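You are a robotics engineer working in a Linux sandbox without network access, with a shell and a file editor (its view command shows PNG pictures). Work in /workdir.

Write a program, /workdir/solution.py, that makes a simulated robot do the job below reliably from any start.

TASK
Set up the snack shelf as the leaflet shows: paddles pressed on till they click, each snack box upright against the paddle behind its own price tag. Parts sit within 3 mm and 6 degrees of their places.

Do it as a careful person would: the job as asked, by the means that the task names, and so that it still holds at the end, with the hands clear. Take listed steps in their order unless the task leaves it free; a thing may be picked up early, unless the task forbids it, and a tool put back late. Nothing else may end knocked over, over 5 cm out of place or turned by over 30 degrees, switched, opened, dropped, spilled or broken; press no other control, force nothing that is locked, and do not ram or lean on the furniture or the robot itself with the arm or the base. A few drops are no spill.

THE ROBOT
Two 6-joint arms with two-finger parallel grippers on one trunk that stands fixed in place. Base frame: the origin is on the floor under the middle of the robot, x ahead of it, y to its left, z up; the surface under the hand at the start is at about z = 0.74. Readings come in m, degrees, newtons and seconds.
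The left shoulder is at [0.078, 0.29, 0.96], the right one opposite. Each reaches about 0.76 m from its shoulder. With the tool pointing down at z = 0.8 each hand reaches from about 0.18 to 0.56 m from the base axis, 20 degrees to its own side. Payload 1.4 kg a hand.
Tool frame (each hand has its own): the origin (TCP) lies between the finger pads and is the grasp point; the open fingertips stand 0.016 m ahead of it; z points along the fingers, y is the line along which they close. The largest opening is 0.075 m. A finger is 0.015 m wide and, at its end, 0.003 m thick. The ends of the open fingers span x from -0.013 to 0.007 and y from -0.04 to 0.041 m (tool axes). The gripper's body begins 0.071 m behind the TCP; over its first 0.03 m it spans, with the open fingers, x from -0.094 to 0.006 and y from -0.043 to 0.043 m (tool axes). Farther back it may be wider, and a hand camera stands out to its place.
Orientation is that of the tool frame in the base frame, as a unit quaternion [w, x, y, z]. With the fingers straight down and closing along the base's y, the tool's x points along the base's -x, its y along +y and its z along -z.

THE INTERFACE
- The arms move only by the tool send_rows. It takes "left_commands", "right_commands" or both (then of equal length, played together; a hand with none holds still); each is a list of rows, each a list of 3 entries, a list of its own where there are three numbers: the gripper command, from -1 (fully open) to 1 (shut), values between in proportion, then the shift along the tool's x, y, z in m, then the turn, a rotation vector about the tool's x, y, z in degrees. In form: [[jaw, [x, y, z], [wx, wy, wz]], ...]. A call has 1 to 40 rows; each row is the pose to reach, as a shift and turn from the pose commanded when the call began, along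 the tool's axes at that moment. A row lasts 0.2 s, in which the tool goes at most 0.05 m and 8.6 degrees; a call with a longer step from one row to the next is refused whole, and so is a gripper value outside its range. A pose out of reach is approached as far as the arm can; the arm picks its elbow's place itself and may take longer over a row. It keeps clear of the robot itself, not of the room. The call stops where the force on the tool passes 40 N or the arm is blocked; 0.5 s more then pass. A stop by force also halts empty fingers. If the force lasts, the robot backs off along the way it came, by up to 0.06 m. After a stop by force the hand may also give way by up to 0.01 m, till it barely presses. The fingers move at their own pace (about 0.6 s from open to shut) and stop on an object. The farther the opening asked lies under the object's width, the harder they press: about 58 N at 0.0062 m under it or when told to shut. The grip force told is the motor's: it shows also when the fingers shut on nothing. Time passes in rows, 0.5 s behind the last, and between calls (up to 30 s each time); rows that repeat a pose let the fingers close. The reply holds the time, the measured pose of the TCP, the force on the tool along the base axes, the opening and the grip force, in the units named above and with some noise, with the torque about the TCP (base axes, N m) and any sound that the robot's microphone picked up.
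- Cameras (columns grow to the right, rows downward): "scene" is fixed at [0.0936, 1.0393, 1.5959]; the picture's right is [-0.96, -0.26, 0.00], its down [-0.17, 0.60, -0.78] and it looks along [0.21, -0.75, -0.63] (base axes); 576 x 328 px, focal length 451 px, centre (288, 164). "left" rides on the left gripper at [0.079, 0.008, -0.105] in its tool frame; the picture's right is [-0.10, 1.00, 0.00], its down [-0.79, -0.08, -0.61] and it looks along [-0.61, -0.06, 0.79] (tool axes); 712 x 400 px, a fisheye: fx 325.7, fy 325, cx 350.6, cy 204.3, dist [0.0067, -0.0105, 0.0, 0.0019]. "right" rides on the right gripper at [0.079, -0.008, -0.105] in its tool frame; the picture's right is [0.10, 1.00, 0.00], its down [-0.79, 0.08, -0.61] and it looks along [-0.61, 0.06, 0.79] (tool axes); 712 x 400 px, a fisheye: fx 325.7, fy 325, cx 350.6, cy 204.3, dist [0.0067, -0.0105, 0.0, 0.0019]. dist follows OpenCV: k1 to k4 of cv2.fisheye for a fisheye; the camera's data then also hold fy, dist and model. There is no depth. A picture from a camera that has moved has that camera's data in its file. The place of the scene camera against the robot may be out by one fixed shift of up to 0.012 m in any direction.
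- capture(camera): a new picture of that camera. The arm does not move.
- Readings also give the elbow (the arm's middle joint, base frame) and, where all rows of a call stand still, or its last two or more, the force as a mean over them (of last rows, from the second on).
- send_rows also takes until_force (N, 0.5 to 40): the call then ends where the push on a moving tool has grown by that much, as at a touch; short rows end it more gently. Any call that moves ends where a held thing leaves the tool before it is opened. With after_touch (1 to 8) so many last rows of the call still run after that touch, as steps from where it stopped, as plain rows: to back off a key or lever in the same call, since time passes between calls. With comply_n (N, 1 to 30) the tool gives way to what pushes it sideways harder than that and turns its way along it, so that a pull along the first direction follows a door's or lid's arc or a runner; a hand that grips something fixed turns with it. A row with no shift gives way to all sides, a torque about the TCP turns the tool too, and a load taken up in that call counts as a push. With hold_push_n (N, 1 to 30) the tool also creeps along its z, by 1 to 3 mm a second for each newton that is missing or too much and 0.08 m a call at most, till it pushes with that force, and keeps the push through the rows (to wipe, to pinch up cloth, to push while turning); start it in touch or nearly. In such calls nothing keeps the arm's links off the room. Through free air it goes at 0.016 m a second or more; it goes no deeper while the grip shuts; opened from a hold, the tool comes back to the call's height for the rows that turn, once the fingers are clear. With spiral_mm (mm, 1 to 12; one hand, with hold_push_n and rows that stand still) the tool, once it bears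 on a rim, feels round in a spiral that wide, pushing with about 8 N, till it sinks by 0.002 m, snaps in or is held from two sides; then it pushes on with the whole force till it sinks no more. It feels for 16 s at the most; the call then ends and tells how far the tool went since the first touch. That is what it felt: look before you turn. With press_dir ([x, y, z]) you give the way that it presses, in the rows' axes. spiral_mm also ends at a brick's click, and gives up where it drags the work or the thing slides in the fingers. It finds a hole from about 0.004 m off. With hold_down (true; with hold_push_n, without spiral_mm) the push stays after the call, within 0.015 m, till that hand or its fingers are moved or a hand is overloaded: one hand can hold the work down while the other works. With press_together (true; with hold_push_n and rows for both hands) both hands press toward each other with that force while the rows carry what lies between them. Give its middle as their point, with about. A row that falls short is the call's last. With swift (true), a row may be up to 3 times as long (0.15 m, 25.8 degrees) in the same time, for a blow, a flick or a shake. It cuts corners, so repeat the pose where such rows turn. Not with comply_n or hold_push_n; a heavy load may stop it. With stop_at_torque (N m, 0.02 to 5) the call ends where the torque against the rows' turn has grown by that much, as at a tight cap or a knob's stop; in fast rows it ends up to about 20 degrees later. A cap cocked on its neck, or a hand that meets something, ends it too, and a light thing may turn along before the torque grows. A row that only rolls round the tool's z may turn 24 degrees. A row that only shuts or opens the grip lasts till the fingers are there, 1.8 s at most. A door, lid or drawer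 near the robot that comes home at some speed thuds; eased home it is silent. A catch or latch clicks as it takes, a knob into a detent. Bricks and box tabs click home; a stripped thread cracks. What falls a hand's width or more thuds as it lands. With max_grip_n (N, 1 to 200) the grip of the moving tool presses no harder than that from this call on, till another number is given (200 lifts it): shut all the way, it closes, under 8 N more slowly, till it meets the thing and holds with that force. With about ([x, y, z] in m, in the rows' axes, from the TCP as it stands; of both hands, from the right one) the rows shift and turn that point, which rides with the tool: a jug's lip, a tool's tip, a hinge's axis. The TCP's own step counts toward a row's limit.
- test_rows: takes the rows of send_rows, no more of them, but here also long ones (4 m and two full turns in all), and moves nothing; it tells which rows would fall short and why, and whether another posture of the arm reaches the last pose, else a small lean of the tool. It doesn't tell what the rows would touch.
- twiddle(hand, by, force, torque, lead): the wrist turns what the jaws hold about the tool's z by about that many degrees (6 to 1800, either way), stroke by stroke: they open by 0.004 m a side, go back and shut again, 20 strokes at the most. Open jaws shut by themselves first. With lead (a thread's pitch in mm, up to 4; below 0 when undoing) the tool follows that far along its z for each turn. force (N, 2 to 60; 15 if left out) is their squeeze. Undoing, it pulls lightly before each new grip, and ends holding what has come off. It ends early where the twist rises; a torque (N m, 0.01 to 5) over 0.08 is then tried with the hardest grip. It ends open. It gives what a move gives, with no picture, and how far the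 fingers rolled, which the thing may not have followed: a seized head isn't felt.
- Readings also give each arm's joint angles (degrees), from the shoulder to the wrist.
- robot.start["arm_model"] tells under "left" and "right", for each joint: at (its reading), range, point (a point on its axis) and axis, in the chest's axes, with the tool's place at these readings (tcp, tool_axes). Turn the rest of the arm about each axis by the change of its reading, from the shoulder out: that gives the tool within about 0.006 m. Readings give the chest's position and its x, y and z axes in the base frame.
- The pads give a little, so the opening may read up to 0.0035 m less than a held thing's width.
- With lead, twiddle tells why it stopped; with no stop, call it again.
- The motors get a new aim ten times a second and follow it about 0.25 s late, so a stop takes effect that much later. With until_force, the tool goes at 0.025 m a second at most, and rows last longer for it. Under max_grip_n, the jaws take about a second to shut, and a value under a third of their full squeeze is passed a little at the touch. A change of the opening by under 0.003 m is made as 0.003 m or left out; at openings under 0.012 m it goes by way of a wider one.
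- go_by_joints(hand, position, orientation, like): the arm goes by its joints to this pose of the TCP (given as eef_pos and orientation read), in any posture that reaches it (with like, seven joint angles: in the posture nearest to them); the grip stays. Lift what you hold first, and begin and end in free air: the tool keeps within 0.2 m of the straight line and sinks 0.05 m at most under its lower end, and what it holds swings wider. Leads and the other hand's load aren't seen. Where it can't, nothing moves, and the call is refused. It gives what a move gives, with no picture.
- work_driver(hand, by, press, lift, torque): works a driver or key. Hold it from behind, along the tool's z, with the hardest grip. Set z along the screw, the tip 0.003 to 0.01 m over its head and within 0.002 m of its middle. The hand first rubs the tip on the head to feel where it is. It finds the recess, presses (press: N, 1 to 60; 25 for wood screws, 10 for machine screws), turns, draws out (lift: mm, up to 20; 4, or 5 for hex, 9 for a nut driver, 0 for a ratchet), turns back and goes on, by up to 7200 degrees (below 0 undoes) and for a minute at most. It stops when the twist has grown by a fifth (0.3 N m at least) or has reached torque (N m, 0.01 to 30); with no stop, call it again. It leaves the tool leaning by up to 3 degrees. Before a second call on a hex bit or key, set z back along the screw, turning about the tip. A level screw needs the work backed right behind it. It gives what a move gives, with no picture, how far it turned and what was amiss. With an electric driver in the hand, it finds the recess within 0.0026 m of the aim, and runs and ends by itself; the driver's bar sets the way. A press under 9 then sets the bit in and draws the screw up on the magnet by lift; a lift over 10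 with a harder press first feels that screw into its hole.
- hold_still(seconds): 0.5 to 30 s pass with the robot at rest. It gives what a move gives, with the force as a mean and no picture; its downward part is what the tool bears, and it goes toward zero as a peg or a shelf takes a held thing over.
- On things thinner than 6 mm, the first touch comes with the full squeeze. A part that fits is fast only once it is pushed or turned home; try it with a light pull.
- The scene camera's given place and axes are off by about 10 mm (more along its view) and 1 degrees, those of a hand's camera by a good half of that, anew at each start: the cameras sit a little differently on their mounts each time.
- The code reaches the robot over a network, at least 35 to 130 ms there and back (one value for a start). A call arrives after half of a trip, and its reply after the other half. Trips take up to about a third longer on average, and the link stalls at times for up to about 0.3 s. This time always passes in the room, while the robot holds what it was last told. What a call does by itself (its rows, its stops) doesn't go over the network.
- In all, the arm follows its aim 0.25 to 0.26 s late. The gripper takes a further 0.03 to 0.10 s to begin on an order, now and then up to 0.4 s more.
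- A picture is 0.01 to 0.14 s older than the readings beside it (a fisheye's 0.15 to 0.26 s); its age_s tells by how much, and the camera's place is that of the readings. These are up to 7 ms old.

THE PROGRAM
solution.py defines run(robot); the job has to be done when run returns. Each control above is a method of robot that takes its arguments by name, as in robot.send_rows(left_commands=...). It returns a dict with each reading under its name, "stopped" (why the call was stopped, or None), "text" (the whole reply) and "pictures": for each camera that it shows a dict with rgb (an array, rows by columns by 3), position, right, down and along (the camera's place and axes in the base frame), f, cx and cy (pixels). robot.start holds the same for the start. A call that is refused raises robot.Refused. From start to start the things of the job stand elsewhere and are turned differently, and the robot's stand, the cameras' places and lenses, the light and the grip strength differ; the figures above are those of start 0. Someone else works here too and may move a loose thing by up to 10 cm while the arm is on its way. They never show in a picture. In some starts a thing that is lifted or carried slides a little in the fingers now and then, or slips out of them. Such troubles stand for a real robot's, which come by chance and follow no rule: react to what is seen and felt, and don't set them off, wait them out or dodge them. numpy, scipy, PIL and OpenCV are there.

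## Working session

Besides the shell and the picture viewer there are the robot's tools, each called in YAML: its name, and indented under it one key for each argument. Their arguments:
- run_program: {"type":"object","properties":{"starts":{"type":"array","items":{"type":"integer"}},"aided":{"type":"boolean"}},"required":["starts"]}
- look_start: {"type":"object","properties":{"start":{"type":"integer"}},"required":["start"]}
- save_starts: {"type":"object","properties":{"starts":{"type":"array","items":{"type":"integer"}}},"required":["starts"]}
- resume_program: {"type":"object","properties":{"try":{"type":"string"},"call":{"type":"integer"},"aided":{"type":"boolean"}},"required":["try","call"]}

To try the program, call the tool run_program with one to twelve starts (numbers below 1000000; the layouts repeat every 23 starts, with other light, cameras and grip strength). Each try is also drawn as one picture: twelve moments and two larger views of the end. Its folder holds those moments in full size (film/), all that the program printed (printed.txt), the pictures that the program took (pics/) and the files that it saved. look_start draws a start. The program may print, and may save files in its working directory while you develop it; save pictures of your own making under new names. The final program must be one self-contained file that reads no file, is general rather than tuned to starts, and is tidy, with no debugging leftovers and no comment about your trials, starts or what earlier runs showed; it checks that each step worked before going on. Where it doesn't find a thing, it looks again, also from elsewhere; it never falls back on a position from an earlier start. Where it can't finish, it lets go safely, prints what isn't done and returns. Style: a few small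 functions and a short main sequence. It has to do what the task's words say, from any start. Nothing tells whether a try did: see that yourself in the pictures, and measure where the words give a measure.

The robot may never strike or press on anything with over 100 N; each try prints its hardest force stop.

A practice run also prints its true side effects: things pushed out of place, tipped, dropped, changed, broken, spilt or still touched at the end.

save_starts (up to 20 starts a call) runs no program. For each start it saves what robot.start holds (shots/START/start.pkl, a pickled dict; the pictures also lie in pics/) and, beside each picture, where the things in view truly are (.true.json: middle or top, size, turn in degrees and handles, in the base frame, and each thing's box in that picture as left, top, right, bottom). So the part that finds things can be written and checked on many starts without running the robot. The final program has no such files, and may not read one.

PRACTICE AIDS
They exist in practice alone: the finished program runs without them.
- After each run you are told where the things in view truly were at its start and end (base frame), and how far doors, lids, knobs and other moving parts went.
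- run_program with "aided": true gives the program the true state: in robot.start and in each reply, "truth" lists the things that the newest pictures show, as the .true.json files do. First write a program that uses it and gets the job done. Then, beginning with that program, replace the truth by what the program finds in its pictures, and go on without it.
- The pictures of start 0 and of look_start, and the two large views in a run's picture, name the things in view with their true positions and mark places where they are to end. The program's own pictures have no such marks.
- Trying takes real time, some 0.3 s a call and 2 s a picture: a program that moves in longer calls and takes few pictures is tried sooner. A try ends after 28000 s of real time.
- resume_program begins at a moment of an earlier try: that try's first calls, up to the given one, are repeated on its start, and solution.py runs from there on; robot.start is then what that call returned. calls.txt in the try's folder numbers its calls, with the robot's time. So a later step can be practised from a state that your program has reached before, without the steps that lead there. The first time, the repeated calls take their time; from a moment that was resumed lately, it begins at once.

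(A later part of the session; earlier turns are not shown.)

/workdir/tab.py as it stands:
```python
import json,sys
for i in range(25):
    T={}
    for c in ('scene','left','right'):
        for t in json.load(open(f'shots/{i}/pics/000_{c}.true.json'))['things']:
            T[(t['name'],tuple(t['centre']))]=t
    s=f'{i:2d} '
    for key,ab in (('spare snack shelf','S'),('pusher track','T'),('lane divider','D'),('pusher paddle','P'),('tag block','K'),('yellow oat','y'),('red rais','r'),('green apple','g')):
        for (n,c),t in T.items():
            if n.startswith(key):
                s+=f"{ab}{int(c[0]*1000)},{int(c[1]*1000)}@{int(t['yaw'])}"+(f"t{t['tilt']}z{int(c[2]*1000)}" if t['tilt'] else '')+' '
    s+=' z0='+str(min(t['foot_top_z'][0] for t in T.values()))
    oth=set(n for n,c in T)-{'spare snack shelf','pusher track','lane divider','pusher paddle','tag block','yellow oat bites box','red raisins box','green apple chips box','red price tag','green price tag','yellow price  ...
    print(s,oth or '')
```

View /workdir/v/a.png

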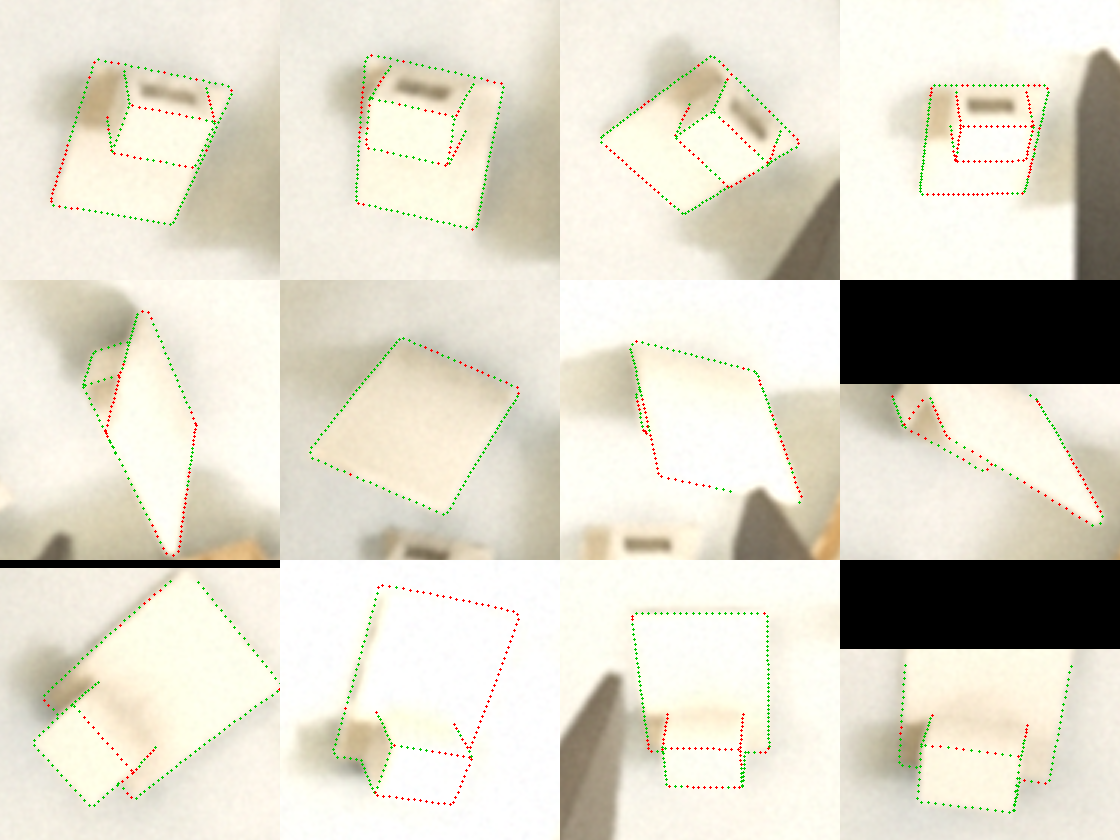

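```bash
cd /workdir; wc -l src/*.py dev/tail.py; cat solution.py; python3 tab.py
```

```text
  131 src/a_geo.py
  159 src/b_shape.py
  194 src/c_see.py
  210 src/d_world.py
  139 src/e_find.py
  221 src/f_arm.py
  137 src/g_plan.py
  387 src/h_job.py
   16 src/i_run.py
   65 dev/tail.py
 1659 total
import sys; sys.path.insert(0,'/workdir/dev')
import sol
from sol import *
def run(robot):
    try: sol.run(Count(robot))
    except Cut: print('CUT')
 0 S463,4@-90 T387,244@104 T246,70@154 T606,259@48 D496,-168@-85 D500,-212@-85 P675,-221@33t90z753 P589,-316@-72 P409,-291@-98 K279,-228@-106 y336,411@-74 r465,372@-108 g404,-392@-63  z0=0.74 
 1 S520,57@-89 T312,310@159 T540,285@-105 T597,404@-104 D485,-143@-76 D495,-186@-76 P670,-322@-59 P467,-309@-102 P533,-304@-85 K366,-275@-74 y447,505@-98 r554,520@153 g331,-382@-155  z0=0.74 
 2 S495,-3@-90 T346,206@84 T578,316@-2 T255,366@-172 D372,-193@-75 D383,-236@-75 P700,-305@-104 P609,-283@-74 P447,-422@-110t90z753 K405,-315@-90 y450,317@-81 r421,416@-55 g270,-388@-68  z0=0.74 
 3 S529,-57@-94 T331,62@-131 T641,200@-27 T521,210@3 D492,-234@-91 D491,-278@-91 P669,-333@-83 P535,-344@-97 P543,-454@-84 K345,-354@-53 y439,408@-69 r449,304@-106 g460,-436@-115  z0=0.74 
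 4 S490,-90@-87 T483,136@-67 T642,-99@175 T297,214@176 D517,-278@-88 D518,-322@-88 P743,-378@-61 P537,-385@-66 P504,-499@-64 K399,-417@-82 y490,246@88 r631,208@-122 g389,-511@9  z0=0.74 
 5 S418,-92@-172 T234,196@137 T643,325@13 T603,149@139 D492,-236@-88 D493,-280@-88 P655,-312@-103 P536,-398@-67 P449,-448@-88 K325,-340@-95 y459,265@131 r469,424@82 g352,-427@-89  z0=0.74 
 6 S518,-10@-86 T335,-59@164 T289,193@-55 T508,220@-127 D488,-236@-118 D467,-275@-118 P699,-398@-57 P602,-318@-77 P590,-494@-117 K440,-374@-81 y363,383@-79 r498,348@-178 g429,-472@-111  z0=0.74 
 7 S461,107@-96 T347,353@112 T581,358@82 T565,481@101 D508,-87@-77 D518,-130@-77 P676,-269@137t90z753 P589,-224@-73 P543,-360@143t90z753 K474,-224@-84 y357,539@-82 r527,568@-5 g341,-278@-123  z0=0.74 
 8 S471,-111@-95 T278,-102@174 T502,119@75 T435,218@-74 D520,-299@-84 D525,-343@-84 P660,-442@-68t90z753 P551,-420@-59 P494,-446@-88 K351,-371@-80 y428,352@-118 r517,341@-107 g452,-527@-159  z0=0.74 
 9 S493,-131@5 T318,46@-88 T581,242@-172 T311,209@7 D457,-279@-101 D448,-322@-101 P637,-305@37t90z753 P541,-402@1t90z753 P529,-505@-109 K448,-406@-95 y448,293@-80 r507,328@-90 g428,-542@-60  z0=0.74 
10 S425,123@-92 T399,372@120 T289,624@67 T219,344@176 D497,-52@-86 D501,-96@-86 P685,-188@177t90z753 P552,-214@-100 P449,-309@-130 K378,-201@-105 y341,498@-93 r424,481@173 g363,-323@-67  z0=0.74 
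11 S462,-104@173 T584,65@86 T356,178@13 T724,248@111 D597,-252@-91 D597,-296@-91 P641,-453@-111 P561,-420@-62 P420,-528@-92 K336,-378@-79 y435,306@22 r507,328@-90 g483,-397@-78  z0=0.74 
12 S508,-134@14 T573,89@-85 T557,186@-106 T459,418@76 D458,-298@-87 D461,-342@-87 P637,-388@14t90z753 P483,-430@-105 P522,-505@-77 y412,276@-83 r483,299@8 g421,-524@41  z0=0.74 {'divider rack'}
13 S494,-62@-84 T521,173@86 T332,21@170 T653,278@-175 D457,-256@-93 D455,-300@-93 P600,-322@-88 P596,-392@-92 P564,-473@-53 K455,-365@-90 y341,393@-54 r396,273@-97 g479,-493@-78  z0=0.74 
14 S493,94@-89 T424,316@118 T619,362@-29 T377,445@-80 D444,-89@-96 D439,-133@-96 P620,-172@-91 P566,-227@-72 P653,-287@-105 K445,-227@-90 y378,560@-56 r476,593@-23 g353,-320@-119  z0=0.74 
15 S524,43@-86 T545,244@-75 T327,144@12 T304,361@-79 D483,-150@-81 D490,-194@-81 P785,-196@-61 P660,-251@99t90z753 P628,-338@-62 K455,-265@-90 y405,491@-113 r614,432@-71 g371,-356@-42  z0=0.74 
16 S550,13@-74 T305,147@-15 T471,246@-76 T476,352@-94 D408,-190@-98 D402,-234@-98 P623,-348@-124 P553,-273@-111 P573,-434@-118 K449,-325@-93 y353,336@-96 r608,384@-91 g447,-465@56  z0=0.74 
17 S539,-48@-92 T519,142@85 T487,216@-90 T273,178@29 D451,-231@-82 D457,-274@-82 P640,-438@-130t90z753 P617,-347@-93 P454,-493@-89 K416,-361@-87 y527,292@-118 r643,389@94 g311,-430@60  z0=0.74 
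18 S524,143@-71 T288,158@-171 T419,378@-121 T559,510@-11 D593,-58@-99 D587,-102@-99 P633,-207@88t90z753 P517,-196@-107 P549,-333@-94t90z753 K342,-141@-89 y313,492@-4 r467,519@-109 g385,-338@147  z0=0.74 
19 S441,-41@-92 T587,-98@7 T264,-66@-157 T352,171@64 D350,-223@-96 D346,-267@-96 P613,-414@45t90z753 P566,-305@-126 P509,-456@-89 y465,281@-120 r549,306@-55 g394,-463@-80  z0=0.74 {'divider rack'}
20 S477,54@-100 T409,243@-91 T420,307@-93 T274,499@-32 D378,-142@-95 D374,-186@-95 P630,-263@-70 P571,-196@-87 P528,-380@-161t90z753 K415,-270@-84 y418,390@-115 r472,505@-63 g314,-295@-115  z0=0.74 
21 S477,5@-92 T491,203@-105 T259,212@159 T435,324@-95 D385,-190@-93 D382,-233@-93 P629,-326@117t90z753 P454,-306@-95 P503,-433@-135t90z753 y392,464@162 r573,415@-57 g339,-434@-134  z0=0.74 {'divider rack'}
22 S470,48@-89 T280,312@-2 T239,-18@-47 T295,540@-25 D519,-145@-86 D523,-189@-86 P594,-273@72t90z753 P498,-260@-108 P560,-379@-104 K402,-269@-95 y427,383@-78 r460,529@167 g420,-410@-66  z0=0.74 
23 S463,4@-90 T387,244@104 T246,70@154 T606,259@48 D496,-168@-85 D500,-212@-85 P675,-221@33t90z753 P589,-316@-72 P409,-291@-98 K278,-228@-106 y336,411@-74 r465,371@-108 g404,-392@-63  z0=0.74 
24 S520,57@-89 T312,310@159 T540,285@-105 T597,404@-104 D485,-143@-76 D495,-186@-76 P670,-322@-59 P467,-309@-102 P533,-304@-85 K366,-275@-74 y447,505@-98 r554,520@153 g331,-382@-155  z0=0.74 
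```

```bash
cd /workdir; cat src/a_geo.py src/b_shape.py
```

```text
"""Sets up the snack shelf: tracks, paddles, dividers, price tags and boxes, in the leaflet's order.

Lengths are in mm and angles in degrees. The world frame is the base frame raised to the table top.
A thing's own frame has its origin under its middle, x along its width and y toward its back.
"""
import contextlib
import copy
import itertools

import cv2
import numpy as np
from scipy.spatial.transform import Rotation

inv, norm = np.linalg.inv, np.linalg.norm
TABLE = 740
SIDE = {'left': 1, 'right': -1}


# ---------------------------------------------------------------- poses

def move(x=0, y=0, z=0):
    x, y, z = np.broadcast_arrays(x, y, z)
    M = np.tile(np.eye(4), x.shape + (1, 1))
    M[..., :3, 3] = np.stack([x, y, z], -1)
    return M


def turn(axis, angle):
    a = np.radians(angle)
    i, j = (axis + 1) % 3, (axis + 2) % 3
    M = np.tile(np.eye(4), np.shape(a) + (1, 1))
    M[..., i, i] = M[..., j, j] = np.cos(a)
    M[..., j, i], M[..., i, j] = np.sin(a), -np.sin(a)
    return M


def pose_of(step):
    """The pose that a step (shift, rotation vector) stands for."""
    step = np.asarray(step, float)
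    M = move(*np.moveaxis(step[..., :3], -1, 0))
    M[..., :3, :3] = Rotation.from_rotvec(np.radians(step[..., 3:])).as_matrix()
    return M


def step_of(M):
    return np.concatenate([M[..., :3, 3], np.degrees(Rotation.from_matrix(M[..., :3, :3]).as_rotvec())], -1)


def carry(M, points):
    return points @ np.swapaxes(M[..., :3, :3], -1, -2) + M[..., None, :3, 3]


def flat(x, y, yaw):
    return move(x, y) @ turn(2, yaw)


def yaw_of(M):
    return np.degrees(np.arctan2(M[..., 1, 0], M[..., 0, 0]))


def unit(v):
    return v / (norm(v, axis=-1, keepdims=True) + 1e-12)


def ramp(value, low, high):
    return np.clip((value - low) / (high - low), 0, 1)


def grid(*axes):
    return np.array(list(itertools.product(*axes)), float)


# ---------------------------------------------------------------- kinematics

LOW, HIGH = np.array([-143, -83, 7, -83, 7, -113]), np.array([168, 113, 170, 83, 173, 113])
DOWN = turn(1, 180)


def links(side, q):
    """The frames of shoulder, elbow, wrist and tool at joint angles q."""
    q = np.moveaxis(q, -1, 0)
    shoulder = move(60, 300 * side, 220) @ turn(2, -side * q[0]) @ move(20) @ turn(1, q[1])
    elbow = shoulder @ move(z=264) @ turn(1, q[2] - 90)
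    wrist = elbow @ move(245, 0, 60) @ turn(1, q[3] - 90)
    tool = wrist @ move(z=-74) @ turn(0, side * (q[4] - 90)) @ turn(2, side * q[5]) @ move(-44, 0, -166.3) @ DOWN
    return shoulder, elbow, wrist, tool


def forward(side, q):
    return links(side, q)[3]


def backward(side, M):
    """Joint angles for the tool pose M; out of reach the arm comes out stretched."""
    x, z = M[..., :3, 0], M[..., :3, 2]
    centre = M[..., :3, 3] - 166.3 * z - 44 * x - [60, 300 * side, 220]
    out = unit(centre * [1, 1, 0])
    across = np.cross([0, 0, 1], out)
    dip = np.arctan2((z * out).sum(-1), z[..., 2]) % (2 * np.pi)
    axis = out * np.cos(dip)[..., None] - np.sin(dip)[..., None] * [0, 0, 1]
    swing = np.arcsin(np.clip((z * across).sum(-1), -1, 1))
    roll = np.arctan2((x * np.cross(z, axis)).sum(-1), (x * axis).sum(-1))
    r, h = (centre * out).sum(-1) - 20 - 74 * np.sin(dip), centre[..., 2] - 74 * np.cos(dip)
    upper, fore = 264, np.hypot(245, 60)
    bend = np.arccos(np.clip((r * r + h * h - upper ** 2 - fore ** 2) / (2 * upper * fore), -1, 1))
    shoulder = np.arctan2(r, h) - np.arctan2(fore * np.sin(bend), upper + fore * np.cos(bend))
    elbow = bend + np.arctan2(60, 245)
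    heading = np.arctan2(out[..., 1], out[..., 0])
    return np.degrees(np.stack([-side * heading, shoulder, elbow, dip - shoulder - elbow,
                                np.pi / 2 + side * swing, -side * roll], -1))


def room(q):
    """Degrees left to the nearest joint limit or to the stretched arm."""
    return np.minimum(np.minimum(q - LOW, HIGH - q).min(-1), np.minimum((q[..., 2] - 26) / 2, 80 - q[..., 3]))


def tool_at(point, yaw=0, pitch=0):
    """The tool at point, leaning by pitch from straight down toward the heading yaw."""
    return move(*point) @ turn(2, yaw) @ turn(1, -pitch) @ DOWN


def hand_balls(side, opening):
    """Balls (centre, radius) that stand for the fingers, the gripper, the wrist and the camera, in the tool frame."""
    edges = np.array([[(7, 0, 13), (7, 0, -57)], [(7, 3, 13), (7, 8, -14)], [(7, 9, -17), (7, 24, -57)], [(-4, 0, 13), (-47, 0, -33)],
                      [(-4, 3, 13), (-47, 12, -33)], [(2, 0, 13), (-30, 0, -57)], [(-47, 5, -33), (-88, 8, -57)]])
    along = np.array([0, .08, .18, .3, .45, .62, .8, 1])[:, None, None]
    finger = np.pad((edges[:, 0] + along * (edges[:, 1] - edges[:, 0])).reshape(-1, 3) + [0, opening / 2, 0], ((0, 0), (0, 1)))
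    body = grid((-82, -63, -44, -25, -6), (-31, -10, 10, 31), [-70], [13])
    others = [(-44, 0, -105, 36), (-44, 0, -166, 55), (85, 8 * side, -114, 18), (55, 4 * side, -110, 10), (25, 0, -105, 12)]
    return np.vstack([finger, finger * [1, -1, 1, 1], body, others])


# ---------------------------------------------------------------- what the things look like

NONE, BARE, GLARE, DARK, LIGHT, BLACK, GREY, WHITE, WOOD, ORANGE, YELLOW, RED, GREEN = range(13)


def rect(a0, a1, b0, b1):
    return [(a0, b0), (a1, b0), (a1, b1), (a0, b1)]


def arc(a, b, radius, angles):
    return [(a + radius * np.cos(t), b + radius * np.sin(t)) for t in np.radians(angles)]


def prism(outline, low, high, colour, axis=2, crease=0., rounding=.5):
    """Edges as (start, end, one face's normal, the other's, (colour, weight as a crease, rounding))."""
    corners = np.array(outline, float)
    sides = np.roll(corners, -1, 0) - corners
    normals = np.insert(unit(sides[:, ::-1] * [1, -1]), axis, 0, 1)
    up, look, edges = np.eye(3)[axis], (colour, crease, rounding), []
    for i, (a, b) in enumerate(zip(np.insert(corners, axis, 0, 1), np.insert(corners + sides, axis, 0, 1))):
        edges += [(a + up * low, b + up * low, normals[i], -up, look),
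                  (a + up * high, b + up * high, normals[i], up, look),
                  (a + up * low, a + up * high, normals[i], normals[i - 1], look)]
    return edges


def block(box, colour, **more):
    return prism(rect(*box[:4]), *box[4:], colour, **more)


def mark(outline, level, colour, axis=2, side=1):
    """The outline of a hole or a print on a face."""
    return [(a, b, out, np.eye(3)[axis] * side, (colour, -1, 0))
            for a, b, out, _, _ in prism(outline, level, level, colour, axis)[::3]]


class Shape:
    """Solid boxes, and points along the edges that a camera can see."""

    def __init__(self, boxes, edges, spacing=2.5):
        self.boxes = np.array(boxes, float).reshape(-1, 3, 2)
        self.corners = np.array([grid(*box) for box in self.boxes])
        edges = np.array(edges, float)
        counts = np.maximum(1, norm(edges[:, 1] - edges[:, 0], axis=1) // spacing).astype(int)
        start, end, first, second, look = np.repeat(edges, counts, 0).transpose(1, 0, 2)
        points = start + (end - start) * np.concatenate([(np.arange(n) + .5) / n for n in counts])[:, None]
        a, b, c = [depth_in(points + .2 * way, self.boxes).max(1) > 0
                   for way in (first - second, second - first, first + second)]
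        real = (look[:, 1] < 0) | ~((a | b) & ~c | a & b)
        self.points, self.along = points[real], unit(end - start)[real]
        self.first, self.second = first[real], second[real]
        self.colour, self.crease, self.rounding = look[real, 0].astype(int), look[real, 1], look[real, 2]

    def outline(self, eye, pick=slice(None)):
        """Edge points as seen from eye: where they are, the way out of the thing, weight and colour."""
        points, first, second, crease = self.points[pick], self.first[pick], self.second[pick], self.crease[pick]
        sight = unit(eye[..., None, :] - points)
        one, two, painted = (sight * first).sum(-1), (sight * second).sum(-1), crease < 0
        corner = np.where(painted[:, None], first, first + second)
        out = unit(np.cross(self.along[pick], sight))
        out *= np.sign((out * corner).sum(-1, keepdims=True))
        rim = (one * two < 0) & ~painted
        weight = np.where(painted, two > .25, np.where(rim, 1, (one > 0) * crease))
        points = points + self.rounding[pick, None] * np.where(rim[..., None], out - corner, -.3 * corner)
        return points, out, weight, self.colour[pick] * (rim | painted)


def depth_in(points, boxes):
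    """How deep each point lies in each box; negative outside."""
    return np.minimum(points[..., None, :] - boxes[..., 0], boxes[..., 1] - points[..., None, :]).min(-1)


LANES, GUIDES = (-90, 0, 90), (-45, 45)


def shelf_shape():
    boxes = [(-136.85, 136.85, *rest) for rest in [(-94, 93.8, 2.4, 12.5), (-94, -79.8, 2.4, 30), (89.6, 93.8, 2.4, 70)]]
    boxes += [(-136.85, -133.8, -79.8, 89.6, 2.4, 39.9), (133.8, 136.85, -79.8, 89.6, 2.4, 39.9)]
    edges = [edge for box in boxes for edge in block(box, NONE)]
    for x, rest in itertools.product(GUIDES, [(82.7, 89.6, 12.5, 49), (-79.8, -72.4, 12.5, 33.4)]):
        boxes.append((x - 5.22, x + 5.22, *rest))
        edges += [edge for edge in block(boxes[-1], DARK, rounding=0) if edge[0][0] == edge[1][0]]
    for x in LANES:
        edges += mark(rect(x - 25.64, x + 25.64, -89.53, -84.53), 30, DARK)  # the tag's slot
        edges += mark(rect(x - 12.1, x + 12.1, 11.9, 26.9), -94, LIGHT, 1, -1)  # the lane's label
        for y in -57, 35:  # the pins
            edges += prism(arc(x, y, 4.2, range(0, 360, 45)), 12.5, 15, NONE, rounding=0)
    return Shape(boxes, edges)


def track_shape():
    body, tongue = (-21, 21, -80, 80, 0, 13.5), (-10.3, 10.3, 59.5, 69, 12.5, 30)
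    edges = block(body, DARK, rounding=.6) + block(tongue, ORANGE, rounding=1)
    for y in -62.2, 30.4:  # the holes
        edges += mark(arc(0, y, 4.9, range(0, 360, 36)), 13.5, DARK)
    for x in 10.75, -13.27:  # the stripes
        edges += mark(rect(x, x + 2.52, -78, 50.6), 13.5, LIGHT)
    return Shape([body, tongue], edges)


def paddle_shape():
    plate, socket = (-27, 27, -13, -8.7, 0, 75), (-16.5, 16.5, -9.7, 13, 0, 24)
    return Shape([plate, socket], block(plate, WHITE, rounding=1) + block(socket, WHITE, crease=.5, rounding=1))


def divider_shape():
    outline = [(-84, 0), (84, 0)] + arc(70, 48, 14, (0, 30, 60, 90)) + arc(-70, 48, 14, (90, 120, 150, 180))
    return Shape([(-1.5, 1.5, -84, 84, 0, 54), (-1.5, 1.5, -76, 76, 0, 62)], prism(outline, -1.5, 1.5, WHITE, 0))


def leaflet_shape(half=212, depth=162, height=281):
    lean = move(z=2) @ turn(0, np.degrees(np.arctan2(height, depth)))
    edges = [(*carry(lean, np.array([a, b])), lean[:3, :3] @ out, lean[:3, :3] @ face, look)
             for a, b, out, face, look in mark(rect(-half, half, 0, np.hypot(depth, height)), 0, WHITE)]
    return Shape([(-half, half, depth * t, depth + 10, 0, height * t) for t in np.linspace(.04, 1, 9)], edges, 6)


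def plain_shape(colour, *boxes, **more):
    return Shape(boxes, [edge for box in boxes for edge in block(box, colour, **more)])


def grips(axis, width, points, spare, cost=0):
    """Ways to close on this width along an axis of a thing, from all sides: (tool pose, width, opening, cost)."""
    across = [turn(2, 90), np.eye(4), turn(0, 90)][axis]
    return [(move(*point) @ across @ turn(2, flip) @ turn(1, tilt) @ move(-2, 0, -8), width, min(75, width + spare), cost)
            for point in points for flip in (0, 180) for tilt in np.arange(0, 360, 7.5)]


class Kind:
    """A kind of thing: its shape, the ways it rests with the colour at some heights, and the ways to grip it."""

    def __init__(self, name, shape, rests, ways=(), force=0, turns=(0,)):
        self.name, self.shape, self.rests, self.force, self.turns = name, shape, rests, force, turn(2, turns)
        if ways:
            self.grips, self.widths, self.openings, self.costs = map(np.array, zip(*ways))


UPRIGHT, FACE_DOWN = np.eye(4), move(0, 37.5, 13) @ turn(0, 90)
COLOURS = {'yellow': YELLOW, 'red': RED, 'green': GREEN}
SHELF = Kind('shelf', shelf_shape(), [(UPRIGHT, {8: GREY}), (UPRIGHT, {8: NONE})])
LEAFLET = Kind('leaflet', leaflet_shape(), [(UPRIGHT, {8: WHITE})])
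RACK = Kind('rack', plain_shape(WOOD, (-35, 35, -60, 60, 0, 4), (-35, 35, -60, -42, 0, 20), (-35, 35, 42, 60, 0, 20), rounding=1),
            [(UPRIGHT, {3: WOOD, 18: WOOD})], turns=(0, 180))
BLOCK = Kind('tag block', plain_shape(WOOD, (-34, 34, -48, 48, 0, 14), rounding=1), [(UPRIGHT, {12: WOOD})], turns=(0, 180))
HOLDERS = RACK, BLOCK
TRACK = Kind('track', track_shape(), [(UPRIGHT, {10: BLACK, 24: ORANGE})],
             [way for y in (-60, -35, -12, 12, 35, 60) for way in grips(0, 42, [(0, y, 11)], 18, (y / 50) ** 2)]
             + grips(1, 9, [(0, 64, 27.5)], 14, 4), 200)
PADDLE = Kind('paddle', paddle_shape(), [(UPRIGHT, {12: WHITE, 40: WHITE, 66: WHITE}), (FACE_DOWN, {3: WHITE, 20: WHITE})],
              grips(0, 54, [(0, -11, 40), (0, -11, 58)], 18) + grips(0, 54, [(0, -11, 66)], 9, 1.5) + grips(1, 4, [(0, -11, 58)], 20)
              + grips(0, 33, [(0, 3, 12)], 16, .5) + grips(2, 24, [(0, 4, 12)], 20, 1), 200)
DIVIDER = Kind('divider', divider_shape(), [(move(z=4), {38: WHITE, 58: WHITE})],
               [way for y in (-60, -30, 0, 30, 60) for way in grips(0, 3, [(0, y, 46)], 20, (y / 45) ** 2)], 200, (0, 180))
TAGS = [Kind(name + ' tag', plain_shape(colour, (-25, 25, -2, 2, 0, 34)), [(move(z=4), {22: colour, 33: colour})],
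             grips(0, 50, [(0, 0, 29)], 18) + grips(1, 4, [(0, 0, 29)], 16, 3), 20, (0, 180)) for name, colour in COLOURS.items()]
BOXES = [Kind(name + ' box', plain_shape(colour, (-33, 33, -18, 18, 0, 95), crease=.5, rounding=.7), [(UPRIGHT, {60: colour, 90: colour})],
              grips(0, 66, [(0, 0, 74)], 9) + grips(1, 36, [(0, 0, 87)], 16, 1), 10, (0, 180)) for name, colour in COLOURS.items()]
```

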